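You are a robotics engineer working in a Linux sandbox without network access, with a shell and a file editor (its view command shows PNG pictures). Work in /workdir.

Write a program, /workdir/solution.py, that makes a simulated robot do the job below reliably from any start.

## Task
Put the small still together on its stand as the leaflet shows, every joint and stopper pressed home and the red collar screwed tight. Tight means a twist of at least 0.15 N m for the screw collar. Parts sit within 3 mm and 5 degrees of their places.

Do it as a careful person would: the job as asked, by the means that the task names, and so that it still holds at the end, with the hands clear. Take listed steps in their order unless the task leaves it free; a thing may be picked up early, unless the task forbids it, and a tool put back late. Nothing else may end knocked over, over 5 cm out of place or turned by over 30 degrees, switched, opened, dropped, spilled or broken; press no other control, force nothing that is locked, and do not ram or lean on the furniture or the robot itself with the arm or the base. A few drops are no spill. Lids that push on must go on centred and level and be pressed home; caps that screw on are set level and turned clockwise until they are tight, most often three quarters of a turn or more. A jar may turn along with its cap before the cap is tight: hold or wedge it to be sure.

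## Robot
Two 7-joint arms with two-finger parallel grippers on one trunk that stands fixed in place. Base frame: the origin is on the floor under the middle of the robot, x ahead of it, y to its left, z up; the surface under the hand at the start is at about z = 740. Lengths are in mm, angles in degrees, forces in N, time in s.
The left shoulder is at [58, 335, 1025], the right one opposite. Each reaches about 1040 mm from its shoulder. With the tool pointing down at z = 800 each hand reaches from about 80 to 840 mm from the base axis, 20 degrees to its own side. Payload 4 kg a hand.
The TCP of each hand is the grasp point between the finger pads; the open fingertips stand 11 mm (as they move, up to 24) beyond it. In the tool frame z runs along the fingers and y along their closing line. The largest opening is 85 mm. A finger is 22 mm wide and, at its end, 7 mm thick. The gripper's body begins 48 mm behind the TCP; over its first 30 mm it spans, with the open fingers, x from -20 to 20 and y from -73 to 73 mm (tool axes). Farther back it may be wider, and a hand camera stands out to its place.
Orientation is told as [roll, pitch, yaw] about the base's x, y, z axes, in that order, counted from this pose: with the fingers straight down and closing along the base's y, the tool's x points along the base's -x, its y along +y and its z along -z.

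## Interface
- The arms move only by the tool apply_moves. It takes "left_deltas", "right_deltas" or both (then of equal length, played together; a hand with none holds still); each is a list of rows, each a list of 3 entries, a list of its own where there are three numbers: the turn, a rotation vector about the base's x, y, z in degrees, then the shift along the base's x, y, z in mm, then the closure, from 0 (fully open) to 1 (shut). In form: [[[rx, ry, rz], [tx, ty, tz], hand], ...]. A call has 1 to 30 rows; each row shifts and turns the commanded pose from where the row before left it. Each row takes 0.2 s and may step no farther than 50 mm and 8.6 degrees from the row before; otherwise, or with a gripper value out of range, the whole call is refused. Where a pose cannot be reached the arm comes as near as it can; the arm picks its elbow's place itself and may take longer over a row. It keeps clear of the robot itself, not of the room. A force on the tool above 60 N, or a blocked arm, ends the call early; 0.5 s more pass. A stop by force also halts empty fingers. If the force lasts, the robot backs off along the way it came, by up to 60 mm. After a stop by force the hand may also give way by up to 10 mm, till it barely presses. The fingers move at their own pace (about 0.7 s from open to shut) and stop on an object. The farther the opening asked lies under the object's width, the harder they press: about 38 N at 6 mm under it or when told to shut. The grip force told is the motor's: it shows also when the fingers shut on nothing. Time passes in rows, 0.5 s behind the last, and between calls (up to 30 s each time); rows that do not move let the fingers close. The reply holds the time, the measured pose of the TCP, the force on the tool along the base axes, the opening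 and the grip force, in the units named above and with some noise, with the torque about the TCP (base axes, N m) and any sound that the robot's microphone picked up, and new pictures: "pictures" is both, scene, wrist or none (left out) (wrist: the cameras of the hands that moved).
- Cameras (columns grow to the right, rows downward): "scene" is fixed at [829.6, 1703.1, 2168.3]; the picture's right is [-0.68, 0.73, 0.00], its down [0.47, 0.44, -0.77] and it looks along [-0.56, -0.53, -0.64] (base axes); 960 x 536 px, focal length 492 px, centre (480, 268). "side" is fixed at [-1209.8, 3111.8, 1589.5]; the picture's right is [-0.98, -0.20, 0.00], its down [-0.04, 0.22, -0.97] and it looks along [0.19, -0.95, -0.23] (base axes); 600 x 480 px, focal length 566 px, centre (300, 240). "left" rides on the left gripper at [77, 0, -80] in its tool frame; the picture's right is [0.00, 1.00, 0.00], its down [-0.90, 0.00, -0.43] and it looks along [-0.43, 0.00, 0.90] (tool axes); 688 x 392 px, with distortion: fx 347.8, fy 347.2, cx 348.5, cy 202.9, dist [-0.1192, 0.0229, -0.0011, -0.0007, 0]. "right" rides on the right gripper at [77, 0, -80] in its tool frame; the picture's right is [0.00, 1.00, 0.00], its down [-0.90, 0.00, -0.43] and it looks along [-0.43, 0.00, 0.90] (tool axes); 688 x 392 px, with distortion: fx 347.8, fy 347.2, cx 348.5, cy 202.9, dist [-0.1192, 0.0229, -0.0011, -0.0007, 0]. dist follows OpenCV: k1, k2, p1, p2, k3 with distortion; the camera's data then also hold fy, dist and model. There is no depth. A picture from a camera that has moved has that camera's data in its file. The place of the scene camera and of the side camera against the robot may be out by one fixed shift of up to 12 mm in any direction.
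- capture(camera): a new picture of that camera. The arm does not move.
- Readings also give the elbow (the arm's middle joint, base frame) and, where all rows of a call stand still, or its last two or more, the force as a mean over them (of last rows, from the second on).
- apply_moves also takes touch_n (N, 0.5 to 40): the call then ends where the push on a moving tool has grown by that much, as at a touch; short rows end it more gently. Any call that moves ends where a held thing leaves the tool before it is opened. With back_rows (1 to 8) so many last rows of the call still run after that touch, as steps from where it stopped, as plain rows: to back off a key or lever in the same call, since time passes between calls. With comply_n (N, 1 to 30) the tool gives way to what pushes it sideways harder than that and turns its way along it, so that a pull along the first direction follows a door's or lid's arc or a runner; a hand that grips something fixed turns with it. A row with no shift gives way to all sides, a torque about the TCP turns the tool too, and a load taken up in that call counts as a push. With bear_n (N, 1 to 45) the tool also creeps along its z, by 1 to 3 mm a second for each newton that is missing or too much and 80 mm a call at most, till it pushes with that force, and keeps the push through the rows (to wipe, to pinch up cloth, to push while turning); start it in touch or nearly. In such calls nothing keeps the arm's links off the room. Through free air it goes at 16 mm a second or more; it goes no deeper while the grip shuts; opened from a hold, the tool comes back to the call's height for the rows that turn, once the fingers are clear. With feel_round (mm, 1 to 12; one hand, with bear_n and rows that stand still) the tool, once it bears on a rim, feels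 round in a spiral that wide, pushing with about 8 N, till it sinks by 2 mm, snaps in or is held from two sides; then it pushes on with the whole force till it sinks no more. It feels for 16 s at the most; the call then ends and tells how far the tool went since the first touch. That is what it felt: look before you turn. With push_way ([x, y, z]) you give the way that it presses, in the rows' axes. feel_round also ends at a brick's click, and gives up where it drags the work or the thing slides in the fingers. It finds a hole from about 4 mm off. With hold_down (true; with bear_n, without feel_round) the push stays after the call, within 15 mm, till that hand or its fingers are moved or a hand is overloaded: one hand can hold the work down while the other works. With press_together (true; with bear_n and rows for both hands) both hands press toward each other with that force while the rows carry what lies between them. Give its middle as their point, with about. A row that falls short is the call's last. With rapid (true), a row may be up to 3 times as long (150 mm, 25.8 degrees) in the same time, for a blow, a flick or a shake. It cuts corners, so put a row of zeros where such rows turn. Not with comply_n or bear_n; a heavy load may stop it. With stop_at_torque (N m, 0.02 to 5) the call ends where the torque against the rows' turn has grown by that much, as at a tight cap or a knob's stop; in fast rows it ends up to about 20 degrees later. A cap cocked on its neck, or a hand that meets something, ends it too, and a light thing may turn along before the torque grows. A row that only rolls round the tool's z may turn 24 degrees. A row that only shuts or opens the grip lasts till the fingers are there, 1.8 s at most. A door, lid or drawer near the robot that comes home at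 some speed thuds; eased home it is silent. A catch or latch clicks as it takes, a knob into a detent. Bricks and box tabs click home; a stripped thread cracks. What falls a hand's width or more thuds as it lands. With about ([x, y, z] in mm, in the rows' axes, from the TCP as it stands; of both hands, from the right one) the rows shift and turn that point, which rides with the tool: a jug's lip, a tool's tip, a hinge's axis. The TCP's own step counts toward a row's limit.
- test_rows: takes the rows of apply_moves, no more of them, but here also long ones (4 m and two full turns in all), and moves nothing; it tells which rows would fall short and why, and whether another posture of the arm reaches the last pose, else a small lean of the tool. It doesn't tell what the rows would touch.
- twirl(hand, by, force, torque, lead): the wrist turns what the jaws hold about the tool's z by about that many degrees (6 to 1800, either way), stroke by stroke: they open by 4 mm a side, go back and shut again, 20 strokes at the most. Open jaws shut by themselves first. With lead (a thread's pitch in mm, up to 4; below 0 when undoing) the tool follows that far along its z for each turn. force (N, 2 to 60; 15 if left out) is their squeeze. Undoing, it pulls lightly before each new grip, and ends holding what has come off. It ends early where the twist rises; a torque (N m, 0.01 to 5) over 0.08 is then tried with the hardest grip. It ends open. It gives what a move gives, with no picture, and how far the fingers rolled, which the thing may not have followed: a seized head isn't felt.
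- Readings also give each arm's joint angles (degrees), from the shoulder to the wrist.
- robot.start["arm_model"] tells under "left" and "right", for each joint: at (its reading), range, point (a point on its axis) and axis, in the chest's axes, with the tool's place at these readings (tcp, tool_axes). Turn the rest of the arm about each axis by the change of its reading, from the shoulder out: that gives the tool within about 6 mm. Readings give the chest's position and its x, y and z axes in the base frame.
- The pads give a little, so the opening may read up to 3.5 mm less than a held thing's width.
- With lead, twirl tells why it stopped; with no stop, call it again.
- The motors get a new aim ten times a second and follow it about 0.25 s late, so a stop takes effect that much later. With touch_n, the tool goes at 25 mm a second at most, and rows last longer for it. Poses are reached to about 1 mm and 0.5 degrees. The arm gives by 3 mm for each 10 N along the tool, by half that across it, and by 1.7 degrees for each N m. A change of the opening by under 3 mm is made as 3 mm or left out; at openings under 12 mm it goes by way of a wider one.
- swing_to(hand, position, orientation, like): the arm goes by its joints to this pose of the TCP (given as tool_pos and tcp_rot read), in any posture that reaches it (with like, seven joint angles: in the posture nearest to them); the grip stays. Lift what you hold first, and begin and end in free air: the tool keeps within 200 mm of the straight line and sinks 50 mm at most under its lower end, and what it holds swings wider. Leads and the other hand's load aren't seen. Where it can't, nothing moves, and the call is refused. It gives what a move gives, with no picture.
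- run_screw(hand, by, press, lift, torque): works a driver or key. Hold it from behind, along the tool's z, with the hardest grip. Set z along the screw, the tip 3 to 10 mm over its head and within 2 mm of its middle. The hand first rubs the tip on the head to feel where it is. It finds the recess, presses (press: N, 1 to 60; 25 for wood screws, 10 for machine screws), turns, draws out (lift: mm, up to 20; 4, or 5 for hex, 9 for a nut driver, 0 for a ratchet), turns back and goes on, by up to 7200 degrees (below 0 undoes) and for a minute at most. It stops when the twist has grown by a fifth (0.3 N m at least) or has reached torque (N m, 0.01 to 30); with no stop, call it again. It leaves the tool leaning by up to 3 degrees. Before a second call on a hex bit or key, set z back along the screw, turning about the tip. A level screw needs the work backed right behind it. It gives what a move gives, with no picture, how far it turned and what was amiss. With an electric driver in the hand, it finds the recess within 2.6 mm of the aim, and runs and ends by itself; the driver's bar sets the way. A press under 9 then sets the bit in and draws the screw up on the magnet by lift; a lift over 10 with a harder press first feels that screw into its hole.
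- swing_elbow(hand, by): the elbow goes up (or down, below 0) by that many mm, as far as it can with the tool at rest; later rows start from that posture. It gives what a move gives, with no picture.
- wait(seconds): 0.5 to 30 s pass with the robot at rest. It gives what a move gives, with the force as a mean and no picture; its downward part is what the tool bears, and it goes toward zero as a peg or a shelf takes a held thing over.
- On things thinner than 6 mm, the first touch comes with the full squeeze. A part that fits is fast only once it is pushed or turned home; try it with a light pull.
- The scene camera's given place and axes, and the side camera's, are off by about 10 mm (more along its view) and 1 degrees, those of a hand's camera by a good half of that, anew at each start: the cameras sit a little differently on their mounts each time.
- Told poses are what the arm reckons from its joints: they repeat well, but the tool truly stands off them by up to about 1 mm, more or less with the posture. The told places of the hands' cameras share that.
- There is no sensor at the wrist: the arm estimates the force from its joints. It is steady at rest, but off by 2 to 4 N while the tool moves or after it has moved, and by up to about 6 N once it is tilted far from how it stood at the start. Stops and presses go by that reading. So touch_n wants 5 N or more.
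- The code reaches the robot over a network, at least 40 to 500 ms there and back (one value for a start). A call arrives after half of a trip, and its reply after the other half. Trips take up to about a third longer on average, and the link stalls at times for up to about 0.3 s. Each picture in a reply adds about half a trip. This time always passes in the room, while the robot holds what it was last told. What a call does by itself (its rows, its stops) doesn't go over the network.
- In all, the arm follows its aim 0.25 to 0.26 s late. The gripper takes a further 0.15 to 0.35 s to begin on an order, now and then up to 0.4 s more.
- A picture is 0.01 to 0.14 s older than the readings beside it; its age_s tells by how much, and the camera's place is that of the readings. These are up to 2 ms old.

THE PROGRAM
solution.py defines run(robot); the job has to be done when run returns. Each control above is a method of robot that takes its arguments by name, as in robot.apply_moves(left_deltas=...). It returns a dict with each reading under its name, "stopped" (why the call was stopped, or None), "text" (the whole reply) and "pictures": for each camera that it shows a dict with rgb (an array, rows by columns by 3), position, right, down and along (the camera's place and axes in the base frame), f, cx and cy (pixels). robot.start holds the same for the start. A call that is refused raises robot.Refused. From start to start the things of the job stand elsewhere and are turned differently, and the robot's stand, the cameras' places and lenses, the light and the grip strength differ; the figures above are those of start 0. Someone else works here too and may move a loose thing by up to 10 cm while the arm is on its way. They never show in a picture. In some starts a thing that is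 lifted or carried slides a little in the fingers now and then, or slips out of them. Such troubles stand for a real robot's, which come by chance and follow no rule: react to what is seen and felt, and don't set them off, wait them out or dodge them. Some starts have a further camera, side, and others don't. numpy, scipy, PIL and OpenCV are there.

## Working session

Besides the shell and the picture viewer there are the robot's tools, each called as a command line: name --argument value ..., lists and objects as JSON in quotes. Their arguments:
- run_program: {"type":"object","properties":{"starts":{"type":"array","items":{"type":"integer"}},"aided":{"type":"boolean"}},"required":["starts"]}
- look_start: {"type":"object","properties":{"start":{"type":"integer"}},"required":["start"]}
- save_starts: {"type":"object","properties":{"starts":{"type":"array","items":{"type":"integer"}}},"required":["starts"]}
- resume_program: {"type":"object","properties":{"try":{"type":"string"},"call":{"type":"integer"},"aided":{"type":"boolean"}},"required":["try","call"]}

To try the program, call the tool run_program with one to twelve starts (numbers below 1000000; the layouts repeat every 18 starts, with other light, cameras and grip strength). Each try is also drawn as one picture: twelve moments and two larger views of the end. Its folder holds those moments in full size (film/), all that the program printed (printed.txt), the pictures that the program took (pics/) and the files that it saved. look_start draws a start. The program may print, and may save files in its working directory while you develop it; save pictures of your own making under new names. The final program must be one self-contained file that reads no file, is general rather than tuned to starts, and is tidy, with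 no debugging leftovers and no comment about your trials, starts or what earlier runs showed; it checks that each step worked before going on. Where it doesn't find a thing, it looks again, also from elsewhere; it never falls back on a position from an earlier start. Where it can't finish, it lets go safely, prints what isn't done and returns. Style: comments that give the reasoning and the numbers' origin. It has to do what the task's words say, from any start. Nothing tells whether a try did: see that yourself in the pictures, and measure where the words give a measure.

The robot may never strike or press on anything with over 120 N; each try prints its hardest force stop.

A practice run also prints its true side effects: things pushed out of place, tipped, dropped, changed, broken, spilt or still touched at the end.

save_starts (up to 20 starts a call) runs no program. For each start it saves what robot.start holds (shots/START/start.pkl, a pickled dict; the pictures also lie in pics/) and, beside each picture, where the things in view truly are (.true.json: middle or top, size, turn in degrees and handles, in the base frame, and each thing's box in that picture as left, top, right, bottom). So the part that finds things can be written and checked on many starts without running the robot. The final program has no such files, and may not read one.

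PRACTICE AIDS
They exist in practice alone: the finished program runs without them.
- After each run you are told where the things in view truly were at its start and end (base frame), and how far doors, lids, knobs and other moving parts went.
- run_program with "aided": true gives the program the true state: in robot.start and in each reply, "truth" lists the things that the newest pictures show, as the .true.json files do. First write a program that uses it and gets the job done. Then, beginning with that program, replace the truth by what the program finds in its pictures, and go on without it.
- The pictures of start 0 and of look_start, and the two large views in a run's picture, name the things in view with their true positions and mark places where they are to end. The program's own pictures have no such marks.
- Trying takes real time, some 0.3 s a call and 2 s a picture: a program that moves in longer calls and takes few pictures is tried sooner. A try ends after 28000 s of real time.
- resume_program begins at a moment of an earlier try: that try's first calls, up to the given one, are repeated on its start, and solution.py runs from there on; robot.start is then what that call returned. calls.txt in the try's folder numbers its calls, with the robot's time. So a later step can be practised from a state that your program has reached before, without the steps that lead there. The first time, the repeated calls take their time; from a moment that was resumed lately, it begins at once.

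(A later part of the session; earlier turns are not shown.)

```bash
cd /workdir && cat src/f_motion.py; sed -n 1,60p src/e_vision.py
```

```text
# ---------------------------------------------------------------- moving

class Trouble(Exception):
    """A step didn't work out; the text says how."""


class NoWay(Trouble):
    """No free way was found; the arm stands in free air."""


def hand_balls(*gaps):
    """The hand at these openings as balls (x, y, z, radius) in the tool frame; the fingertips' corners are sharp."""
    balls = []
    for gap, s in itertools.product(gaps, (1, -1)):
        tip, y = fingertip(gap), gap / 2
        balls += [(x, s * (y + 3.75), tip - z, 3.75) for x in (-7.3, 0, 7.3) for z in (3.75, 11, 18, 26, 34)]
        balls += [(x, s * (y + out), tip - 0.3, 0.3) for x in (-10.7, 0, 10.7) for out in (0.3, 6.8)]
        balls += [(x, s * (y + 9.5), tip - z, 4.5) for x in (-4, 4) for z in (10, 18, 26, 34)]
        balls += [(x, s * (y + out), tip - z, 9) for x in (-11, 0, 11) for out, z in ((9.2, 46), (23, 52))]
        balls += [(x, s * (y + 20 + (85 - gap) * k), tip - z, 12) for x in (-8, 8) for k, z in ((0.1, 68), (0.2, 88))]
    balls += [(x, y, -76, 11) for x in (-9, 9) for y in (-18, 0, 18)]
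    balls += [(0, 0, -z, r) for z, r in ((108, 42), (135, 42), (170, 42), (210, 44), (250, 48))]
    # The camera on its stalk, the housing that stands out behind it, and the box on the other side.
    balls += [(80, -10, -95, 20), (80, 10, -95, 20), (53, 0, -110, 13), *((52, y, -150, 24) for y in (-28, 0, 28))]
    balls += [(-44, y, z, 13.5) for y in (-8, 8) for z in (-91, -111)]
    return np.array(balls)


def part_balls(name):
    """A part as a row of balls inside each of its pieces and small ones round both rims of it."""
    balls = []
    for r in PARTS[name].rods:
        length, R = np.linalg.norm(r.b - r.a), frame(r.b - r.a, [0.8, 0.6, 0.01])
        size, around = min(max(r.ra, r.rb), length / 2), level(np.linspace(0, 360, 3 + int(r.rb / 2.5), endpoint=False)) @ R.T
        balls += [(*p, size) for p in np.linspace(r.a + size * R[:, 2], r.b - size * R[:, 2], int(np.ceil(length / 15)))]
        balls += [(*p, 1.0) for p in (*(r.a + (r.ra - 1) * around), *(r.b + (r.rb - 1) * around))]
    return np.array(balls)


def room_for(balls, T, solids, far=40.0):
    """The least distance to the solids of the balls, carried by each of the poses."""
    T, best = np.asarray(T), [[]]
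    for some in np.array_split(T.reshape(-1, 4, 4), 1 + T.size * len(balls) // 1_000_000):
        best.append((solids.distance(carry(some, balls[:, :3]), far + 50) - balls[:, 3]).min(-1))
    return np.minimum(np.concatenate(best), far).reshape(T.shape[:-2])


def between(T0, T1, share):
    """Poses at these shares of the straight way from T0 to T1."""
    share = np.asarray(share, float)[..., None]
    return pose(turn(share * turn_of(T1[:3, :3] @ T0[:3, :3].T)) @ T0[:3, :3], T0[:3, 3] + share * (T1[:3, 3] - T0[:3, 3]))


class Arm:
    """One arm with its hand and camera. All poses here are true ones: told poses plus the eye's shift."""
    SWIVELS = np.array([0, 20, -20, 45, -45, 70, -70.0])
    STIFFNESS = 1.6  # N for each mm that the aim lies beyond a touch, as measured on the bench

    def __init__(self, robot, side):
        self.robot, self.side, self.sign = robot, side, 1 if side == "left" else -1
        self.kin, self.eye, self.other = Kinematics(robot.start, side), Eye(), None
        self.closure, self.lag, self.random = 0.0, np.zeros(3), np.random.default_rng(0)
        self.holds, self.grip = None, None  # a part's name and its pose in the tool
        self.claim = Solids()  # the room that its next moves need
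        self.heard, self.unloaded = 0, 0.0  # the snaps in its replies; the upward force read before a touch
        self.note(robot.start)
        # The told mount may differ from the task's figure; less than 2 or 3 mm of that is the readings' own error.
        apart = (inverse(self.told @ CAMERA) @ told_camera(robot.start["pictures"][side]))[:3, 3]
        self.told_mount = CAMERA @ pose(p=apart * (np.abs(apart) > (3, 3, 2)))

    def note(self, reply):
        self.told, self.q = told_pose(reply, self.side), np.array(reply[self.side + "_joint angles"], float)
        self.gap, self.squeeze = reply[self.side + "_finger_gap"], reply[self.side + "_grip_force"]
        self.force = np.array(reply[self.side + "_wrist_force"])

    def call(self, control, **arguments):
        """Runs one of the robot's controls, listens for joints that snap home and watches over what both hands hold."""
        try:
            reply = getattr(self.robot, control)(**arguments)
        except self.robot.Refused as refusal:
            raise NoWay(f"{control} was refused: {refusal}") from None
        self.heard += sum(line.count("snap") for line in reply["text"].splitlines() if line.startswith("heard"))
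        if control == "capture":
            return reply
        self.note(reply)
        self.other.note(reply)
        for arm in (self, self.other):
            # Empty fingers get to the opening asked of them, and press only if that is none.
            if arm.holds and arm.gap < OPEN * (1 - arm.closure) + 0.6 and (arm.squeeze < 2 or arm.gap < 1.6):
                name, arm.holds = arm.holds, None
                raise Trouble(f"the {name} slipped out of the fingers")
        # A thing also "leaves the tool" where it only slides, or where both fingertips had pressed on it.
        if reply["stopped"] and control != "twirl" and not any(why in reply["stopped"] for why in ("was asked", "left the tool")):
            raise Trouble(f"the {self.side} arm was {reply['stopped']}")
        return reply

    @property
    def snaps(self):
        return self.heard + self.other.heard

    @property
    def T(self):
        return shifted(self.told, self.eye.shift + self.lag)

    def view(self):
        view = View(self.call("capture", camera=self.side)["pictures"][self.side], self.told_mount, self.eye, self.gap)
        # The told places of tool and camera differ by one shift, which is averaged here.
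        self.lag += 0.3 * (view.told[:3, 3] - self.told[:3, 3] - self.lag)
        return view

    def rows(self, rows, **options):
        """Plays rows of a turn and a shift each; tells whether they ended at a touch."""
        rows = [[[float(v) for v in rotation], [float(v) for v in shift], float(self.closure)] for rotation, shift in rows]
        return bool(self.call("apply_moves", **{self.side + "_deltas": rows}, **options)["stopped"])

    def move(self, T, step=20.0, touch=None):
        """Goes straight to T in rows of at most that many mm, or till the push on the tool has grown by
        touch N. Tells whether it stopped short; after a touch the arm lets up."""
        for _ in range(1 if touch else 3):
            rotation, shift = turn_of(T[:3, :3] @ self.T[:3, :3].T), T[:3, 3] - self.T[:3, 3]
            # A turn of one degree moves the ends of a held part by up to 1.5 mm.
            count = int(max(1, np.ceil(np.linalg.norm(shift) / step), np.ceil(np.linalg.norm(rotation) / min(6, step / 1.5))))
            if not any(self.rows([(rotation / count, shift / count)] * min(30, count - done), **{"touch_n": touch} if touch else {})
                       for done in range(0, count, 30)):
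                return False
        return True

    def settle(self, T):
        """Goes to T and makes up for what the arm falls short."""
        for _ in range(3):
            self.move(T, step=8)
            if np.linalg.norm(T[:3, 3] - self.T[:3, 3]) < 0.25:
                break
        self.unloaded = self.force[2]

    def press(self, force, give, step=3.0):
        """From a touch, pushes down till something snaps home, that force is met or the tool has sunk by
        give, and lets up again."""
        top, snaps, pushed = self.T[2, 3], self.snaps, 0.0
        while self.snaps == snaps and self.force[2] - self.unloaded < force and top - self.T[2, 3] < give and pushed < give + force:
            more = np.clip((force + 1 - self.force[2] + self.unloaded) / self.STIFFNESS, 1, step)
            self.rows([(NONE, -more * Z), (NONE, NONE), (NONE, NONE)])
            pushed += more
        # First the arm's own give is taken back, then that of the glassware.
        self.rows([(NONE, (pushed - top + self.T[2, 3] - 0.5) / 3 * Z)] * 3)
        for _ in range(3):
            if self.force[2] - self.unloaded > 4:
                self.rows([(NONE, min(2, (self.force[2] - self.unloaded - 1) / self.STIFFNESS) * Z), (NONE, NONE)])

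    def set_gap(self, gap):
        self.closure = float(np.clip(1 - gap / OPEN, 0, 1))
        self.rows([(NONE, NONE)])

    def swing(self, q, T=None, piece=60):
        """Goes by the joints to q, in pieces short enough for swing_to to keep to that line."""
        q0, count = self.q, int(np.ceil(np.abs(q - self.q).max() / piece + 1e-6))
        for i in range(1, count + 1):
            like = q0 + (q - q0) * i / count
            goal = shifted(T, -self.eye.shift - self.lag) if T is not None and i == count else self.kin.forward(like)[0]
            try:
                aim = dict(hand=self.side, position=goal[:3, 3].tolist(), orientation=told_angles(goal), like=like.tolist())
                if self.call("swing_to", **aim)["stopped"]:
                    self.call("swing_to", **aim)
            except NoWay:
                if piece < 20:
                    raise
                return self.swing(q, T, piece / 4)
            # swing_to takes another posture where it dislikes this one; the way on from there isn't known to be free.
            if np.abs(self.q - like).max() > 30:
                raise NoWay(f"the {self.side} arm took another posture")

    def solids(self, *without, q=None):
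        """The arm as it stands, or as it would in the posture q."""
        T, joints, _ = self.kin.forward(self.q if q is None else q)
        T, joints = self.T if q is None else T, joints[[1, 3, 5]]
        links = [Solids.cylinder(a - 50 * unit(b - a), b + 50 * unit(b - a), 55) for a, b in zip(joints, joints[1:])]
        held = [PARTS[self.holds].solids.at(T @ self.grip)] if self.holds not in (None, *without) else []
        extras = [Solids.box((35, -22, -118), (97, 22, -78)), Solids.box((30, -44, -170), (72, 44, -130)),
                  Solids.box((-53, -16, -120), (-32, 16, -83))]
        return Solids.union([*links, Solids.union([hand_solids(self.gap), *extras]).at(T), *held])

    def sweep(self, q, way):
        """All that the arm takes up as it goes through these poses from the posture q."""
        return Solids.union(self.solids(q=(q := self.kin.follow(q, T)[0])) for T in way)

    def balls(self):
        """The hand and what it holds."""
        if not self.holds:
            return hand_balls(self.gap)
        held = part_balls(self.holds)
        return np.concatenate([hand_balls(self.gap), np.c_[carry(self.grip, held[:, :3]), held[:, 3]]])

    def link_room(self, q, solids):
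        """The least distance of upper arm and forearm to the solids, and of the hand to the arm's own foot."""
        T, points, _ = self.kin.forward(q)
        share = np.linspace(0.25, 1, 4)[:, None]
        links = np.concatenate([points[..., [i], :] + share * (points[..., [i + 2], :] - points[..., [i], :]) for i in (1, 3)], -2)
        foot = Solids.cylinder(self.kin.shoulder - 300 * Z, self.kin.shoulder + 80 * Z, 70)
        own = foot.distance(carry(T, [(0, 0, z) for z in (0, -100, -200, -300)])).min(-1) - 60
        return np.minimum(solids.distance(links, 160).min(-1) - 55, own)

    def rooms(self, q, solids):
        """For each posture, the distance to the solids of each ball and last of the links, up to 40 mm."""
        balls = self.balls()
        each = solids.distance(carry(self.kin.forward(q)[0], balls[:, :3]), 90) - balls[:, 3]
        return np.minimum(np.concatenate([each, self.link_room(q, solids)[..., None] - 10], -1), 40)

    def room(self, q, solids):
        return self.rooms(q, solids).min(-1)

    def strain(self, T):
        """A quick guess at the cost that reach() would find for each pose."""
        swivel, flip = (a.ravel() for a in np.meshgrid(self.SWIVELS, (1, -1)))
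        q, ok = self.kin.postures(T[..., None, :, :], swivel, flip)
        return np.where(ok & (self.kin.slack(q) > 9), np.abs(swivel) / 30 + self.awkward(q), np.inf).min(-1)

    def awkward(self, q):
        # Near a joint's end the arm would swing its elbow out by itself; a straight wrist spins.
        return np.maximum(0, 30 - self.kin.slack(q)) / 6 + np.maximum(0, 25 - np.abs(q[..., 5])) / 5

    def reach(self, ways, solids):
        """For each way (n x k poses, gone through by straight moves) the best posture at its first pose,
        and that posture's cost, which is infinite where there is none."""
        swivel, flip = (a.ravel() for a in np.meshgrid(self.SWIVELS, (1, -1)))
        q, ok = self.kin.postures(ways[:, :1], swivel, flip)
        way, kind = np.nonzero(ok)
        cost, now = np.abs(swivel[kind]) / 30, q[way, kind]
        first = now = self.kin.follow(now, ways[way, 0])[0] if len(way) else now
        for k in range(ways.shape[1] if len(way) else 0):
            now, fine = self.kin.follow(now, ways[way, k])
            slack, room = self.kin.slack(now), self.link_room(now, solids)
            hard = self.awkward(now) + np.maximum(0, 70 - room) / 20
            cost = cost + np.where(fine & (slack > 9) & (room > 30), hard / ways.shape[1], np.inf)
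        costs = np.full(ok.shape, np.inf)
        costs[way, kind], q[way, kind] = cost, first
        best = np.arange(len(q)), np.argmin(costs + np.abs(q - self.q).sum(-1) / 400, 1)
        return q[best], costs[best]

    def path(self, goal, solids):
        """Postures that lead to the goal by straight lines in the joints, clear of the solids."""
        ends = np.array([self.q, goal])
        spare = self.rooms(ends, solids) - 2

        def free(a, b):
            q = np.linspace(a, b, 2 + int(np.abs(b - a).max() / 1.5))
            # Each ball keeps 25 mm, but less near an end where it has less itself.
            away = np.maximum(0, np.abs(q[:, None] - ends).max(-1, keepdims=True) - 4)
            need = np.minimum(25, (spare + 0.8 * away).min(1))
            return np.all(self.rooms(q[::6], solids) >= need[::6]) and np.all(self.rooms(q, solids) >= need)
        if free(*ends):
            return [goal]
        # A tree grows from either end, mostly toward postures with the hand raised, till the two meet.
        random, trees = self.random, [[(q, None)] for q in ends]
        for attempt in range(400):
            tree, other = trees[attempt % 2], trees[1 - attempt % 2]
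            aim = ends[0] + random.uniform(-0.1, 1.1) * (ends[1] - ends[0]) + random.normal(0, 8 + attempt / 8, 7)
            aim = np.clip(aim - [0, random.uniform(0, 25), 0, 0, 0, 0, 0], self.kin.low + 10, self.kin.high - 10)
            near = min(tree, key=lambda node: np.linalg.norm(node[0] - aim))
            aim = near[0] + (aim - near[0]) * min(1, random.uniform(15, 70) / np.abs(aim - near[0]).max())
            if self.kin.slack(aim) > 5 and free(near[0], aim):
                tree.append((aim, near))
                meet = min(other, key=lambda node: np.linalg.norm(node[0] - aim))
                if free(aim, meet[0]):
                    break
        else:
            raise NoWay(f"no free way for the {self.side} arm")

        def trail(node):
            return [node[0], *trail(node[1])] if node else []
        steps = trail(tree[-1])[::-1] + trail(meet)
        steps, short = steps if tree is trees[0] else steps[::-1], []
        while len(steps) > 1:
            steps = steps[next(i for i in range(len(steps) - 1, 0, -1) if i == 1 or free(steps[0], steps[i])):]
            short.append(steps[0])
        return short

    def back_off(self, solids):
        """Draws the hand back along its fingers till it is clear, as far as the arm reaches."""
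        way = self.T @ pose(p=-np.outer(np.arange(20, 121, 10.0), Z))
        q, reached = self.kin.follow(np.tile(self.q, (len(way), 1)), way, 6)
        way = way[:max(1, np.cumprod(reached & (self.kin.slack(q) > 6)).sum())]
        self.move(way[np.argmax(room_for(self.balls(), way, solids, 28))], step=8)
        self.claim = Solids()

    def travel(self, q, T, solids):
        """Goes to the pose T in the posture q. Where room is short, it sets out upward and comes down from above."""
        way = shifted(self.T, np.outer(np.arange(0, 31, 5.0), Z))
        room = room_for(self.balls(), way, solids)
        if room[0] < min(6, room.min() + 1, room[-1] - 10) and self.kin.follow(self.q, way[-1])[1]:
            say("  rise", room)
            self.move(way[-1], step=5)
        over, reached = self.kin.follow(q, shifted(T, 35 * Z))
        roomier = reached and self.room(over, solids) - 5 > self.room(q, solids) < 25
        for step in self.path(over, solids) if roomier else self.path(q, solids)[:-1]:
            self.swing(step)
        self.swing(q, T)


# ---------------------------------------------------------------- seeing

def told_camera(picture):
    return pose(frame(picture["along"], picture["right"]), picture["position"])


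class View:
    """One picture of a hand's camera. eye is the object that knows how that camera truly sits."""

    def __init__(self, picture, told_mount, eye, gap):
        self.rgb, self.eye, self.gap = np.ascontiguousarray(picture["rgb"]), eye, gap
        self.lens = [picture["f"], picture["fy"], picture["cx"], picture["cy"], *picture["dist"]]
        self.told = told_camera(picture) @ inverse(told_mount)
        self.grey, self.other_arm = eye.grey, Solids()

    @property
    def tool(self):
        return shifted(self.told, self.eye.shift)

    @property
    def camera(self):
        return self.tool @ self.eye.mount

    def project(self, points):
        """Pixels of points, whether they lie in the picture, and the size of a pixel there."""
        fx, fy, cx, cy, k1, k2, p1, p2, _ = self.lens
        C = self.camera
        x, y, depth = np.moveaxis((points - C[:3, 3]) @ C[:3, :3], -1, 0)
        x, y = x / np.maximum(depth, 1), y / np.maximum(depth, 1)
        r2 = x * x + y * y
        bulge = 1 + k1 * r2 + k2 * r2 * r2
        u = cx + fx * (x * bulge + 2 * p1 * x * y + p2 * (r2 + 2 * x * x))
        v = cy + fy * (y * bulge + 2 * p2 * x * y + p1 * (r2 + 2 * y * y))
        rows, columns = self.rgb.shape[:2]
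        inside = (depth > 30) & (r2 < 2.2) & (u > 3) & (v > 3) & (u < columns - 4) & (v < rows - 4)
        return np.stack([u, v], -1), inside, depth / fx

    def sample(self, pixels):
        flat = np.clip(pixels, -9, 2000).reshape(-1, pixels.shape[-2], 2).astype(np.float32)
        parts = [cv2.remap(self.rgb, flat[i:i + 30000], None, cv2.INTER_LINEAR, borderMode=cv2.BORDER_REPLICATE)
                 for i in range(0, len(flat), 30000)]
        return np.concatenate(parts).reshape(pixels.shape[:-1] + (3,)).astype(np.float32)

    def cover(self, solids):
        """The mask of the pixels that these solids cover."""
        fx, fy, cx, cy, *dist = self.lens
        rows, columns = self.rgb.shape[:2]
        pixels = np.dstack(np.meshgrid(np.arange(1.5, columns, 4), np.arange(1.5, rows, 4)))
        rays = cv2.undistortPoints(pixels.reshape(-1, 1, 2), np.array([[fx, 0, cx], [0, fy, cy], [0, 0, 1]]), np.array(dist))
        ends = carry(self.camera, 2000 * np.pad(rays[:, 0], ((0, 0), (0, 1)), constant_values=1))
        hit = solids.cross(self.camera[:3, 3], ends, grow=1.5).reshape(pixels.shape[:2])
        return cv2.resize(hit.astype(np.float32), (columns, rows)) > 0.2

    def classify(self, bench, covered):
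        """Gives each pixel one bit for each colour that it may have, judged against the grey of the bench
        where these solids don't cover it."""
        self.blind = self.cover(hand_solids(self.gap).at(self.tool))
        on_bench = self.cover(bench) & ~self.blind
```

run_program --starts '[311,312,313,314,315,316,317,318,319,320,321,322]'

```text
start 311: the program ran to its end; ended at 2120 s after 965 calls; force stops 0; side effects: none; picture: runs/026_start311/film.png
truly, at the start (base frame, mm): heating block middle [499.0, 104.0, 760.0], turned 22.0 degrees; boiling flask middle [594.0, 300.0, 781.0], turned -49.0 degrees; copper gauze roll middle [678.0, 458.0, 788.0], turned -84.0 degrees; lagging sleeve middle [509.0, 448.0, 772.0], turned 71.0 degrees; cork mat middle [491.0, -172.0, 744.0], turned -115.0 degrees; cooling block middle [480.0, -41.0, 759.0], turned 12.0 degrees; graduated receiver middle [582.0, -369.0, 774.0], turned -57.0 degrees; sealing bush middle [698.0, -226.0, 773.0], turned -87.0 degrees; stem thermometer middle [704.0, -326.0, 796.0], turned -87.0 degrees; fractionating column middle [734.0, 160.0, 755.0], turned -107.0 degrees; vent adaptor middle [870.0, -282.0, 751.0], turned 94.0 degrees; coil condenser middle [620.0, -96.0, 754.0], turned 121.0 degrees; drying tube middle [704.0, -429.0, 751.0], turned 106.0 degrees; vent plug middle [642.0, -379.0, 749.0], turned -109.0 degrees; still bridge middle [655.0, 166.0, 777.0], turned -89.0 degrees; screw collar middle [701.0, -276.0, 777.0], turned -87.0 degrees
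truly, at the end (base frame, mm): heating block middle [595.0, 122.0, 782.0], turned 24.0 degrees; boiling flask middle [595.0, 122.0, 817.0], turned -49.0 degrees; copper gauze roll middle [596.0, 122.0, 910.0], turned -98.0 degrees; lagging sleeve middle [594.0, 120.0, 897.0], turned 73.0 degrees; cork mat middle [595.0, 2.0, 766.0], turned -115.0 degrees; cooling block middle [595.0, 2.0, 789.0], turned 16.0 degrees; graduated receiver middle [595.0, 2.0, 818.0], turned 16.0 degrees; stem thermometer middle [595.0, 119.0, 1055.0], turned -86.0 degrees; fractionating column middle [595.0, 121.0, 913.0], turned 89.0 degrees; vent adaptor middle [595.0, -20.0, 861.0], turned -90.0 degrees; coil condenser middle [602.0, 1.0, 926.0], turned -90.0 degrees; drying tube middle [595.0, -44.0, 907.0], turned -106.0 degrees; vent plug middle [595.0, -44.0, 943.0], turned -99.0 degrees; still bridge middle [595.0, 60.0, 1000.0], turned -90.0 degrees; screw collar middle [595.0, 120.0, 1041.0], turned -114.0 degrees; joint stopper middle [595.0, 0.0, 1017.0], turned -115.0 degrees
The still is built.

start 312: the program ran to its end; ended at 2271 s after 1040 calls; force stops 0; side effects: none; picture: runs/026_start312/film.png
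truly, at the start (base frame, mm): heating block middle [435.0, 56.0, 760.0], turned -132.0 degrees; boiling flask middle [513.0, 307.0, 781.0], turned 18.0 degrees; copper gauze roll middle [700.0, 372.0, 788.0], turned -80.0 degrees; lagging sleeve middle [805.0, 399.0, 772.0], turned 159.0 degrees; cork mat middle [520.0, -190.0, 744.0], turned 59.0 degrees; cooling block middle [433.0, -52.0, 759.0], turned -12.0 degrees; graduated receiver middle [478.0, -416.0, 774.0], turned 100.0 degrees; sealing bush middle [681.0, -198.0, 773.0], turned -84.0 degrees; stem thermometer middle [691.0, -298.0, 796.0], turned -84.0 degrees; fractionating column middle [649.0, 220.0, 755.0], turned -57.0 degrees; vent adaptor middle [633.0, -439.0, 751.0], turned -138.0 degrees; coil condenser middle [462.0, -274.0, 753.0], turned 143.0 degrees; drying tube middle [460.0, -176.0, 751.0], turned 39.0 degrees; vent plug middle [659.0, 3.0, 749.0], turned -165.0 degrees; still bridge middle [430.0, 189.0, 752.0], turned 148.0 degrees; screw collar middle [686.0, -248.0, 777.0], turned -84.0 degrees
truly, at the end (base frame, mm): heating block middle [595.0, 122.0, 782.0], turned -131.0 degrees; boiling flask middle [595.0, 122.0, 817.0], turned 18.0 degrees; copper gauze roll middle [596.0, 120.0, 910.0], turned -75.0 degrees; lagging sleeve middle [595.0, 121.0, 897.0], turned 158.0 degrees; cork mat middle [595.0, 2.0, 766.0], turned 60.0 degrees; cooling block middle [595.0, 2.0, 789.0], turned -12.0 degrees; graduated receiver middle [596.0, 2.0, 818.0], turned 175.0 degrees; stem thermometer middle [595.0, 119.0, 1055.0], turned -87.0 degrees; fractionating column middle [595.0, 121.0, 913.0], turned 104.0 degrees; vent adaptor middle [596.0, -20.0, 861.0], turned -90.0 degrees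; coil condenser middle [603.0, 1.0, 926.0], turned -87.0 degrees; drying tube middle [596.0, -44.0, 907.0], turned -107.0 degrees; vent plug middle [596.0, -44.0, 943.0], turned -124.0 degrees; still bridge middle [595.0, 60.0, 1000.0], turned -90.0 degrees; screw collar middle [595.0, 120.0, 1041.0], turned -135.0 degrees; joint stopper middle [595.0, 0.0, 1017.0], turned -161.0 degrees
The still is built.

start 313: the program ran to its end; ended at 2164 s after 1000 calls; force stops 0; side effects: none; picture: runs/026_start313/film.png
truly, at the start (base frame, mm): heating block middle [739.0, 147.0, 760.0], turned 57.0 degrees; boiling flask middle [568.0, 512.0, 781.0], turned 12.0 degrees; copper gauze roll middle [747.0, 432.0, 788.0], turned -98.0 degrees; lagging sleeve middle [517.0, 146.0, 772.0], turned -7.0 degrees; cork mat middle [412.0, -215.0, 744.0], turned 58.0 degrees; cooling block middle [439.0, -377.0, 759.0], turned -12.0 degrees; graduated receiver middle [582.0, -161.0, 774.0], turned 36.0 degrees; sealing bush middle [672.0, -248.0, 773.0], turned -93.0 degrees; stem thermometer middle [667.0, -348.0, 796.0], turned -93.0 degrees; fractionating column middle [597.0, 350.0, 755.0], turned -138.0 degrees; vent adaptor middle [514.0, -79.0, 751.0], turned 85.0 degrees; coil condenser middle [881.0, -243.0, 753.0], turned -124.0 degrees; drying tube middle [499.0, -349.0, 751.0], turned 45.0 degrees; vent plug middle [512.0, -10.0, 749.0], turned -19.0 degrees; still bridge middle [727.0, -3.0, 752.0], turned -105.0 degrees; screw collar middle [670.0, -298.0, 777.0], turned -93.0 degrees
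truly, at the end (base frame, mm): heating block middle [595.0, 122.0, 782.0], turned 57.0 degrees; boiling flask middle [595.0, 123.0, 817.0], turned 10.0 degrees; copper gauze roll middle [593.0, 122.0, 910.0], turned -87.0 degrees; lagging sleeve middle [593.0, 123.0, 897.0], turned -9.0 degrees; cork mat middle [595.0, 3.0, 766.0], turned 59.0 degrees; cooling block middle [595.0, 3.0, 789.0], turned -7.0 degrees; graduated receiver middle [595.0, 2.0, 818.0], turned 130.0 degrees; stem thermometer middle [595.0, 121.0, 1055.0], turned -109.0 degrees; fractionating column middle [594.0, 122.0, 913.0], turned 88.0 degrees; vent adaptor middle [596.0, -19.0, 861.0], turned -88.0 degrees; coil condenser middle [602.0, 2.0, 926.0], turned -88.0 degrees; drying tube middle [596.0, -43.0, 907.0], turned -104.0 degrees; vent plug middle [596.0, -43.0, 943.0], turned -86.0 degrees; still bridge middle [595.0, 61.0, 1000.0], turned -90.0 degrees; screw collar middle [594.0, 121.0, 1041.0], turned -97.0 degrees; joint stopper middle [595.0, 1.0, 1017.0], turned -96.0 degrees
The still is built.

start 314: the program ran to its end; ended at 2154 s after 884 calls; force stops 0; side effects: none; picture: runs/026_start314/film.png
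truly, at the start (base frame, mm): heating block middle [460.0, -107.0, 760.0], turned -153.0 degrees; boiling flask middle [732.0, 297.0, 781.0], turned -15.0 degrees; copper gauze roll middle [630.0, 375.0, 788.0], turned -89.0 degrees; lagging sleeve middle [499.0, 426.0, 772.0], turned -96.0 degrees; cork mat middle [405.0, -275.0, 744.0], turned -23.0 degrees; cooling block middle [823.0, -439.0, 759.0], turned -80.0 degrees; graduated receiver middle [672.0, -451.0, 774.0], turned -113.0 degrees; sealing bush middle [602.0, -276.0, 773.0], turned -90.0 degrees; stem thermometer middle [602.0, -376.0, 796.0], turned -90.0 degrees; fractionating column middle [803.0, 355.0, 755.0], turned -92.0 degrees; vent adaptor middle [510.0, -447.0, 751.0], turned -107.0 degrees; coil condenser middle [555.0, -197.0, 794.0], turned 80.0 degrees; drying tube middle [625.0, -91.0, 751.0], turned -115.0 degrees; vent plug middle [402.0, -297.0, 757.0], turned 79.0 degrees; still bridge middle [455.0, 137.0, 752.0], turned -120.0 degrees; screw collar middle [602.0, -326.0, 777.0], turned -90.0 degrees
truly, at the end (base frame, mm): heating block middle [545.0, 72.0, 782.0], turned -153.0 degrees; boiling flask middle [546.0, 72.0, 817.0], turned -13.0 degrees; copper gauze roll middle [546.0, 71.0, 910.0], turned -94.0 degrees; lagging sleeve middle [546.0, 71.0, 897.0], turned -99.0 degrees; cork mat middle [544.0, -48.0, 766.0], turned -23.0 degrees; cooling block middle [545.0, -47.0, 789.0], turned -77.0 degrees; graduated receiver middle [545.0, -47.0, 818.0], turned 10.0 degrees; stem thermometer middle [545.0, 70.0, 1055.0], turned -120.0 degrees; fractionating column middle [546.0, 71.0, 913.0], turned 90.0 degrees; vent adaptor middle [546.0, -69.0, 861.0], turned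 -88.0 degrees; coil condenser middle [552.0, -48.0, 926.0], turned -88.0 degrees; drying tube middle [547.0, -94.0, 907.0], turned -106.0 degrees; vent plug middle [547.0, -94.0, 943.0], turned -116.0 degrees; still bridge middle [546.0, 11.0, 1000.0], turned -90.0 degrees; screw collar middle [546.0, 70.0, 1041.0], turned -150.0 degrees; joint stopper middle [546.0, -49.0, 1017.0], turned -94.0 degrees
The still is built.

start 315: the program ran to its end; ended at 2612 s after 1062 calls; force stops 0; side effects: none; picture: runs/026_start315/film.png
truly, at the start (base frame, mm): heating block middle [469.0, 146.0, 760.0], turned -39.0 degrees; boiling flask middle [554.0, 156.0, 781.0], turned 75.0 degrees; copper gauze roll middle [725.0, 324.0, 788.0], turned -94.0 degrees; lagging sleeve middle [668.0, 466.0, 772.0], turned -169.0 degrees; cork mat middle [545.0, -301.0, 744.0], turned 98.0 degrees; cooling block middle [451.0, -47.0, 759.0], turned 42.0 degrees; graduated receiver middle [430.0, -290.0, 774.0], turned -69.0 degrees; sealing bush middle [669.0, -332.0, 773.0], turned -90.0 degrees; stem thermometer middle [669.0, -432.0, 796.0], turned -90.0 degrees; fractionating column middle [426.0, 328.0, 755.0], turned 8.0 degrees; vent adaptor middle [647.0, -149.0, 770.0], turned -125.0 degrees; coil condenser middle [764.0, -131.0, 753.0], turned 6.0 degrees; drying tube middle [496.0, -297.0, 751.0], turned -111.0 degrees; vent plug middle [509.0, -15.0, 749.0], turned -101.0 degrees; still bridge middle [718.0, 63.0, 752.0], turned 1.0 degrees; screw collar middle [669.0, -382.0, 777.0], turned -90.0 degrees
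truly, at the end (base frame, mm): heating block middle [595.0, 22.0, 782.0], turned -40.0 degrees; boiling flask middle [595.0, 22.0, 817.0], turned 77.0 degrees; copper gauze roll middle [594.0, 20.0, 910.0], turned -113.0 degrees; lagging sleeve middle [597.0, 23.0, 897.0], turned -165.0 degrees; cork mat middle [595.0, -98.0, 766.0], turned 115.0 degrees; cooling block middle [595.0, -98.0, 789.0], turned 42.0 degrees; graduated receiver middle [595.0, -98.0, 818.0], turned -64.0 degrees; stem thermometer middle [595.0, 21.0, 1055.0], turned -93.0 degrees; fractionating column middle [595.0, 21.0, 913.0], turned -170.0 degrees; vent adaptor middle [596.0, -120.0, 861.0], turned -88.0 degrees; coil condenser middle [602.0, -99.0, 926.0], turned -87.0 degrees; drying tube middle [597.0, -144.0, 907.0], turned -100.0 degrees; vent plug middle [597.0, -144.0, 943.0], turned 49.0 degrees; still bridge middle [596.0, -39.0, 1000.0], turned -90.0 degrees; screw collar middle [595.0, 20.0, 1041.0], turned -174.0 degrees; joint stopper middle [596.0, -99.0, 1017.0], turned -105.0 degrees
The still is built.

start 316: the program ran to its end; ended at 1819 s after 878 calls; force stops 0; side effects: none; picture: runs/026_start316/film.png
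truly, at the start (base frame, mm): heating block middle [438.0, 26.0, 760.0], turned -103.0 degrees; boiling flask middle [663.0, -51.0, 781.0], turned -174.0 degrees; copper gauze roll middle [716.0, 336.0, 788.0], turned -93.0 degrees; lagging sleeve middle [439.0, 120.0, 772.0], turned 65.0 degrees; cork mat middle [803.0, -362.0, 744.0], turned 35.0 degrees; cooling block middle [395.0, -92.0, 759.0], turned -163.0 degrees; graduated receiver middle [460.0, -487.0, 774.0], turned 169.0 degrees; sealing bush middle [589.0, -279.0, 773.0], turned -82.0 degrees; stem thermometer middle [603.0, -378.0, 796.0], turned -82.0 degrees; fractionating column middle [670.0, 477.0, 755.0], turned -167.0 degrees; vent adaptor middle [742.0, -245.0, 760.0], turned 76.0 degrees; coil condenser middle [421.0, -209.0, 753.0], turned 97.0 degrees; drying tube middle [476.0, -437.0, 751.0], turned -5.0 degrees; vent plug middle [675.0, -477.0, 749.0], turned 74.0 degrees; still bridge middle [625.0, 165.0, 752.0], turned -41.0 degrees; screw collar middle [596.0, -329.0, 777.0], turned -82.0 degrees
truly, at the end (base frame, mm): heating block middle [545.0, 73.0, 782.0], turned -103.0 degrees; boiling flask middle [545.0, 73.0, 817.0], turned -174.0 degrees; copper gauze roll middle [544.0, 72.0, 910.0], turned -99.0 degrees; lagging sleeve middle [547.0, 71.0, 897.0], turned 66.0 degrees; cork mat middle [545.0, -47.0, 766.0], turned 35.0 degrees; cooling block middle [545.0, -47.0, 789.0], turned -162.0 degrees; graduated receiver middle [545.0, -48.0, 818.0], turned 170.0 degrees; stem thermometer middle [545.0, 71.0, 1055.0], turned -114.0 degrees; fractionating column middle [545.0, 72.0, 913.0], turned 59.0 degrees; vent adaptor middle [545.0, -69.0, 861.0], turned -90.0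 degrees; coil condenser middle [552.0, -48.0, 926.0], turned -90.0 degrees; drying tube middle [545.0, -93.0, 907.0], turned -105.0 degrees; vent plug middle [545.0, -93.0, 943.0], turned -105.0 degrees; still bridge middle [545.0, 11.0, 1000.0], turned -90.0 degrees; screw collar middle [545.0, 70.0, 1041.0], turned -123.0 degrees; joint stopper middle [545.0, -49.0, 1017.0], turned -119.0 degrees
The still is built.

start 317: the program ran to its end; ended at 2590 s after 1047 calls; force stops 0; side effects: none; picture: runs/026_start317/film.png
truly, at the start (base frame, mm): heating block middle [502.0, -45.0, 760.0], turned 27.0 degrees; boiling flask middle [502.0, 88.0, 781.0], turned -63.0 degrees; copper gauze roll middle [718.0, 286.0, 788.0], turned -88.0 degrees; lagging sleeve middle [488.0, 333.0, 772.0], turned -40.0 degrees; cork mat middle [379.0, -83.0, 744.0], turned -172.0 degrees; cooling block middle [512.0, -273.0, 759.0], turned 178.0 degrees; graduated receiver middle [589.0, -416.0, 774.0], turned 66.0 degrees; sealing bush middle [693.0, -342.0, 773.0], turned -85.0 degrees; stem thermometer middle [701.0, -442.0, 796.0], turned -85.0 degrees; fractionating column middle [766.0, 438.0, 755.0], turned -17.0 degrees; vent adaptor middle [745.0, -66.0, 751.0], turned -105.0 degrees; coil condenser middle [686.0, -176.0, 753.0], turned -62.0 degrees; drying tube middle [768.0, -163.0, 751.0], turned 130.0 degrees; vent plug middle [661.0, -398.0, 749.0], turned 178.0 degrees; still bridge middle [594.0, 278.0, 752.0], turned 89.0 degrees; screw collar middle [697.0, -392.0, 777.0], turned -85.0 degrees
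truly, at the end (base frame, mm): heating block middle [595.0, 22.0, 782.0], turned 25.0 degrees; boiling flask middle [596.0, 23.0, 817.0], turned -64.0 degrees; lagging sleeve middle [595.0, 22.0, 897.0], turned -37.0 degrees; cork mat middle [595.0, -97.0, 766.0], turned -172.0 degrees; cooling block middle [595.0, -97.0, 789.0], turned 179.0 degrees; graduated receiver middle [595.0, -97.0, 818.0], turned 156.0 degrees; stem thermometer middle [596.0, 21.0, 1055.0], turned -103.0 degrees; fractionating column middle [596.0, 22.0, 913.0], turned 179.0 degrees; vent adaptor middle [594.0, -119.0, 861.0], turned -93.0 degrees; coil condenser middle [602.0, -98.0, 926.0], turned -91.0 degrees; drying tube middle [593.0, -143.0, 907.0], turned -137.0 degrees; vent plug middle [593.0, -143.0, 943.0], turned -75.0 degrees; still bridge middle [595.0, -38.0, 1000.0], turned -91.0 degrees; screw collar middle [596.0, 22.0, 1041.0], turned 180.0 degrees; joint stopper middle [595.0, -98.0, 1018.0], turned -139.0 degrees
The still is built.

start 318: the program ran to its end; ended at 2680 s after 1221 calls; force stops 0; side effects: none; picture: runs/026_start318/film.png
truly, at the start (base frame, mm): heating block middle [736.0, 47.0, 760.0], turned -170.0 degrees; boiling flask middle [626.0, 184.0, 781.0], turned 4.0 degrees; copper gauze roll middle [718.0, 314.0, 788.0], turned -82.0 degrees; lagging sleeve middle [371.0, 109.0, 772.0], turned -156.0 degrees; cork mat middle [674.0, -79.0, 744.0], turned 75.0 degrees; cooling block middle [431.0, -238.0, 759.0], turned -56.0 degrees; graduated receiver middle [890.0, -291.0, 774.0], turned -44.0 degrees; sealing bush middle [681.0, -340.0, 773.0], turned -91.0 degrees; stem thermometer middle [679.0, -440.0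, 796.0], turned -91.0 degrees; fractionating column middle [390.0, 297.0, 755.0], turned -81.0 degrees; coil condenser middle [563.0, -488.0, 753.0], turned -85.0 degrees; drying tube middle [571.0, -222.0, 751.0], turned 106.0 degrees; vent plug middle [560.0, -347.0, 749.0], turned -63.0 degrees; still bridge middle [514.0, 426.0, 752.0], turned 68.0 degrees; screw collar middle [680.0, -390.0, 777.0], turned -91.0 degrees; joint stopper middle [479.0, -119.0, 751.0], turned -92.0 degrees
truly, at the end (base frame, mm): heating block middle [595.0, 23.0, 782.0], turned -170.0 degrees; boiling flask middle [595.0, 22.0, 817.0], turned 4.0 degrees; copper gauze roll middle [595.0, 20.0, 910.0], turned -83.0 degrees; lagging sleeve middle [595.0, 21.0, 897.0], turned -111.0 degrees; cork mat middle [595.0, -98.0, 766.0], turned 75.0 degrees; cooling block middle [595.0, -97.0, 789.0], turned -54.0 degrees; graduated receiver middle [595.0, -97.0, 818.0], turned 78.0 degrees; stem thermometer middle [595.0, 20.0, 1055.0], turned -32.0 degrees; fractionating column middle [595.0, 22.0, 913.0], turned 100.0 degrees; vent adaptor middle [596.0, -119.0, 861.0], turned -89.0 degrees; coil condenser middle [602.0, -98.0, 926.0], turned -86.0 degrees; drying tube middle [596.0, -143.0, 907.0], turned -120.0 degrees; vent plug middle [596.0, -144.0, 943.0], turned -160.0 degrees; still bridge middle [595.0, -39.0, 1000.0], turned -90.0 degrees; screw collar middle [595.0, 21.0, 1041.0], turned 123.0 degrees; joint stopper middle [595.0, -99.0, 1017.0], turned -96.0 degrees
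Stopped: the still wasn't seen to stand true. Not done: setting the still true.

start 319: the program ran to its end; ended at 2144 s after 1022 calls; force stops 0; side effects: none; picture: runs/026_start319/film.png
truly, at the start (base frame, mm): heating block middle [746.0, 248.0, 760.0], turned -111.0 degrees; boiling flask middle [419.0, 6.0, 781.0], turned 52.0 degrees; copper gauze roll middle [655.0, 257.0, 788.0], turned -90.0 degrees; lagging sleeve middle [602.0, 408.0, 772.0], turned 143.0 degrees; cork mat middle [524.0, -432.0, 744.0], turned 90.0 degrees; cooling block middle [499.0, -549.0, 759.0], turned -51.0 degrees; graduated receiver middle [440.0, -288.0, 774.0], turned 107.0 degrees; sealing bush middle [625.0, -383.0, 773.0], turned -90.0 degrees; stem thermometer middle [625.0, -483.0, 796.0], turned -90.0 degrees; fractionating column middle [699.0, 14.0, 755.0], turned -136.0 degrees; vent adaptor middle [611.0, -573.0, 751.0], turned 6.0 degrees; coil condenser middle [609.0, -202.0, 794.0], turned -24.0 degrees; drying tube middle [756.0, -331.0, 751.0], turned 80.0 degrees; vent plug middle [642.0, -85.0, 749.0], turned 36.0 degrees; still bridge middle [483.0, 361.0, 752.0], turned 73.0 degrees; screw collar middle [625.0, -433.0, 777.0], turned -90.0 degrees
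truly, at the end (base frame, mm): heating block middle [545.0, -27.0, 782.0], turned -112.0 degrees; boiling flask middle [545.0, -28.0, 817.0], turned 61.0 degrees; lagging sleeve middle [545.0, -29.0, 897.0], turned 143.0 degrees; cork mat middle [546.0, -148.0, 766.0], turned 90.0 degrees; cooling block middle [545.0, -148.0, 789.0], turned -54.0 degrees; graduated receiver middle [545.0, -148.0, 818.0], turned -157.0 degrees; stem thermometer middle [545.0, -30.0, 1055.0], turned -90.0 degrees; fractionating column middle [545.0, -29.0, 913.0], turned 49.0 degrees; vent adaptor middle [546.0, -170.0, 861.0], turned -89.0 degrees; coil condenser middle [552.0, -149.0, 926.0], turned -89.0 degrees; drying tube middle [546.0, -194.0, 907.0], turned -89.0 degrees; vent plug middle [546.0, -194.0, 943.0], turned -95.0 degrees; still bridge middle [545.0, -90.0, 1000.0], turned -90.0 degrees; screw collar middle [545.0, -30.0, 1041.0], turned -169.0 degrees; joint stopper middle [545.0, -150.0, 1017.0], turned 172.0 degrees
The still is built.

start 320: the program ran to its end; ended at 2561 s after 1107 calls; force stops 0; side effects: none; picture: runs/026_start320/film.png
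truly, at the start (base frame, mm): heating block middle [508.0, 126.0, 760.0], turned 119.0 degrees; boiling flask middle [413.0, 256.0, 781.0], turned -100.0 degrees; copper gauze roll middle [655.0, 257.0, 788.0], turned -90.0 degrees; lagging sleeve middle [845.0, 177.0, 772.0], turned -141.0 degrees; cork mat middle [763.0, -379.0, 744.0], turned -1.0 degrees; cooling block middle [374.0, -337.0, 759.0], turned 136.0 degrees; graduated receiver middle [503.0, -535.0, 774.0], turned 107.0 degrees; sealing bush middle [610.0, -342.0, 773.0], turned -85.0 degrees; stem thermometer middle [619.0, -441.0, 796.0], turned -85.0 degrees; fractionating column middle [708.0, 264.0, 755.0], turned 84.0 degrees; vent adaptor middle [663.0, -15.0, 751.0], turned 97.0 degrees; coil condenser middle [437.0, -177.0, 753.0], turned 48.0 degrees; drying tube middle [568.0, -311.0, 751.0], turned -74.0 degrees; vent plug middle [669.0, -113.0, 749.0], turned -132.0 degrees; still bridge middle [594.0, 383.0, 752.0], turned -121.0 degrees; screw collar middle [615.0, -391.0, 777.0], turned -85.0 degrees
truly, at the end (base frame, mm): heating block middle [545.0, -27.0, 782.0], turned 119.0 degrees; boiling flask middle [545.0, -28.0, 817.0], turned -100.0 degrees; lagging sleeve middle [544.0, -29.0, 897.0], turned -156.0 degrees; cork mat middle [545.0, -147.0, 766.0], turned 0.0 degrees; cooling block middle [545.0, -147.0, 789.0], turned 141.0 degrees; graduated receiver middle [545.0, -147.0, 818.0], turned -134.0 degrees; stem thermometer middle [545.0, -30.0, 1055.0], turned -115.0 degrees; fractionating column middle [545.0, -29.0, 913.0], turned 105.0 degrees; vent adaptor middle [545.0, -169.0, 861.0], turned -90.0 degrees; coil condenser middle [552.0, -148.0, 926.0],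 turned -90.0 degrees; drying tube middle [545.0, -193.0, 907.0], turned -76.0 degrees; vent plug middle [545.0, -193.0, 943.0], turned -105.0 degrees; still bridge middle [545.0, -90.0, 1000.0], turned -90.0 degrees; screw collar middle [545.0, -30.0, 1041.0], turned -168.0 degrees; joint stopper middle [545.0, -150.0, 1017.0], turned 143.0 degrees
The still is built.

start 321: the program ran to its end; ended at 2934 s after 1150 calls; force stops 0; side effects: none; picture: runs/026_start321/film.png
truly, at the start (base frame, mm): heating block middle [405.0, 356.0, 760.0], turned 74.0 degrees; boiling flask middle [733.0, 7.0, 781.0], turned 82.0 degrees; copper gauze roll middle [705.0, 307.0, 788.0], turned -90.0 degrees; lagging sleeve middle [791.0, 212.0, 772.0], turned -176.0 degrees; cork mat middle [416.0, -111.0, 744.0], turned -118.0 degrees; cooling block middle [439.0, -509.0, 759.0], turned 57.0 degrees; graduated receiver middle [696.0, -147.0, 774.0], turned -121.0 degrees; sealing bush middle [664.0, -318.0, 773.0], turned -92.0 degrees; fractionating column middle [531.0, 123.0, 755.0], turned -170.0 degrees; vent adaptor middle [436.0, -361.0, 751.0], turned -75.0 degrees; coil condenser middle [771.0, -83.0, 753.0], turned -57.0 degrees; drying tube middle [559.0, -245.0, 751.0], turned -168.0 degrees; vent plug middle [792.0, -317.0, 749.0], turned 172.0 degrees; still bridge middle [537.0, 288.0, 752.0], turned 166.0 degrees; screw collar middle [662.0, -368.0, 777.0], turned -92.0 degrees; joint stopper middle [731.0, 84.0, 751.0], turned 36.0 degrees
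truly, at the end (base frame, mm): heating block middle [595.0, 22.0, 782.0], turned 72.0 degrees; boiling flask middle [596.0, 22.0, 817.0], turned 81.0 degrees; lagging sleeve middle [596.0, 21.0, 897.0], turned -177.0 degrees; cork mat middle [595.0, -97.0, 766.0], turned -118.0 degrees; cooling block middle [595.0, -98.0, 789.0], turned 62.0 degrees; graduated receiver middle [595.0, -98.0, 818.0], turned -42.0 degrees; stem thermometer middle [596.0, 20.0, 1055.0], turned -107.0 degrees; fractionating column middle [596.0, 21.0, 913.0], turned -83.0 degrees; vent adaptor middle [595.0, -120.0, 861.0], turned -89.0 degrees; coil condenser middle [602.0, -99.0, 926.0], turned -90.0 degrees; drying tube middle [596.0, -144.0, 907.0], turned -103.0 degrees; vent plug middle [596.0, -144.0, 943.0], turned 64.0 degrees; still bridge middle [595.0, -40.0, 1000.0], turned -90.0 degrees; screw collar middle [596.0, 20.0, 1041.0], turned 114.0 degrees; joint stopper middle [595.0, -100.0, 1017.0], turned 144.0 degrees
The still is built.

start 322: the program ran to its end; ended at 2452 s after 1035 calls; force stops 0; side effects: none; picture: runs/026_start322/film.png
truly, at the start (base frame, mm): heating block middle [383.0, 205.0, 760.0], turned -155.0 degrees; boiling flask middle [593.0, 389.0, 781.0], turned 95.0 degrees; copper gauze roll middle [735.0, 477.0, 788.0], turned -82.0 degrees; lagging sleeve middle [501.0, 237.0, 772.0], turned -28.0 degrees; cork mat middle [370.0, -82.0, 744.0], turned -179.0 degrees; cooling block middle [707.0, 44.0, 759.0], turned -111.0 degrees; graduated receiver middle [460.0, 62.0, 774.0], turned -171.0 degrees; sealing bush middle [670.0, -221.0, 773.0], turned -90.0 degrees; stem thermometer middle [671.0, -321.0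, 796.0], turned -90.0 degrees; fractionating column middle [657.0, 263.0, 755.0], turned 114.0 degrees; vent adaptor middle [532.0, -282.0, 751.0], turned 127.0 degrees; coil condenser middle [803.0, -130.0, 765.0], turned 13.0 degrees; drying tube middle [809.0, -189.0, 751.0], turned -97.0 degrees; vent plug middle [663.0, -380.0, 749.0], turned 163.0 degrees; still bridge middle [717.0, 165.0, 752.0], turned 54.0 degrees; screw collar middle [671.0, -271.0, 777.0], turned -90.0 degrees
truly, at the end (base frame, mm): heating block middle [595.0, 173.0, 782.0], turned -154.0 degrees; boiling flask middle [595.0, 173.0, 817.0], turned 94.0 degrees; copper gauze roll middle [595.0, 171.0, 910.0], turned -68.0 degrees; lagging sleeve middle [596.0, 172.0, 897.0], turned -28.0 degrees; cork mat middle [595.0, 52.0, 766.0], turned -179.0 degrees; cooling block middle [595.0, 53.0, 789.0], turned -109.0 degrees; graduated receiver middle [596.0, 52.0, 818.0], turned -82.0 degrees; stem thermometer middle [596.0, 170.0, 1055.0], turned -30.0 degrees; fractionating column middle [595.0, 172.0, 913.0], turned -115.0 degrees; vent adaptor middle [595.0, 31.0, 861.0], turned -91.0 degrees; coil condenser middle [603.0, 52.0, 926.0], turned -90.0 degrees; drying tube middle [595.0, 7.0, 907.0], turned -112.0 degrees; vent plug middle [595.0, 6.0, 943.0], turned -103.0 degrees; still bridge middle [595.0, 111.0, 1000.0], turned -90.0 degrees; screw collar middle [595.0, 170.0, 1041.0], turned -99.0 degrees; joint stopper middle [595.0, 51.0, 1017.0], turned 154.0 degrees
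The still is built.
```

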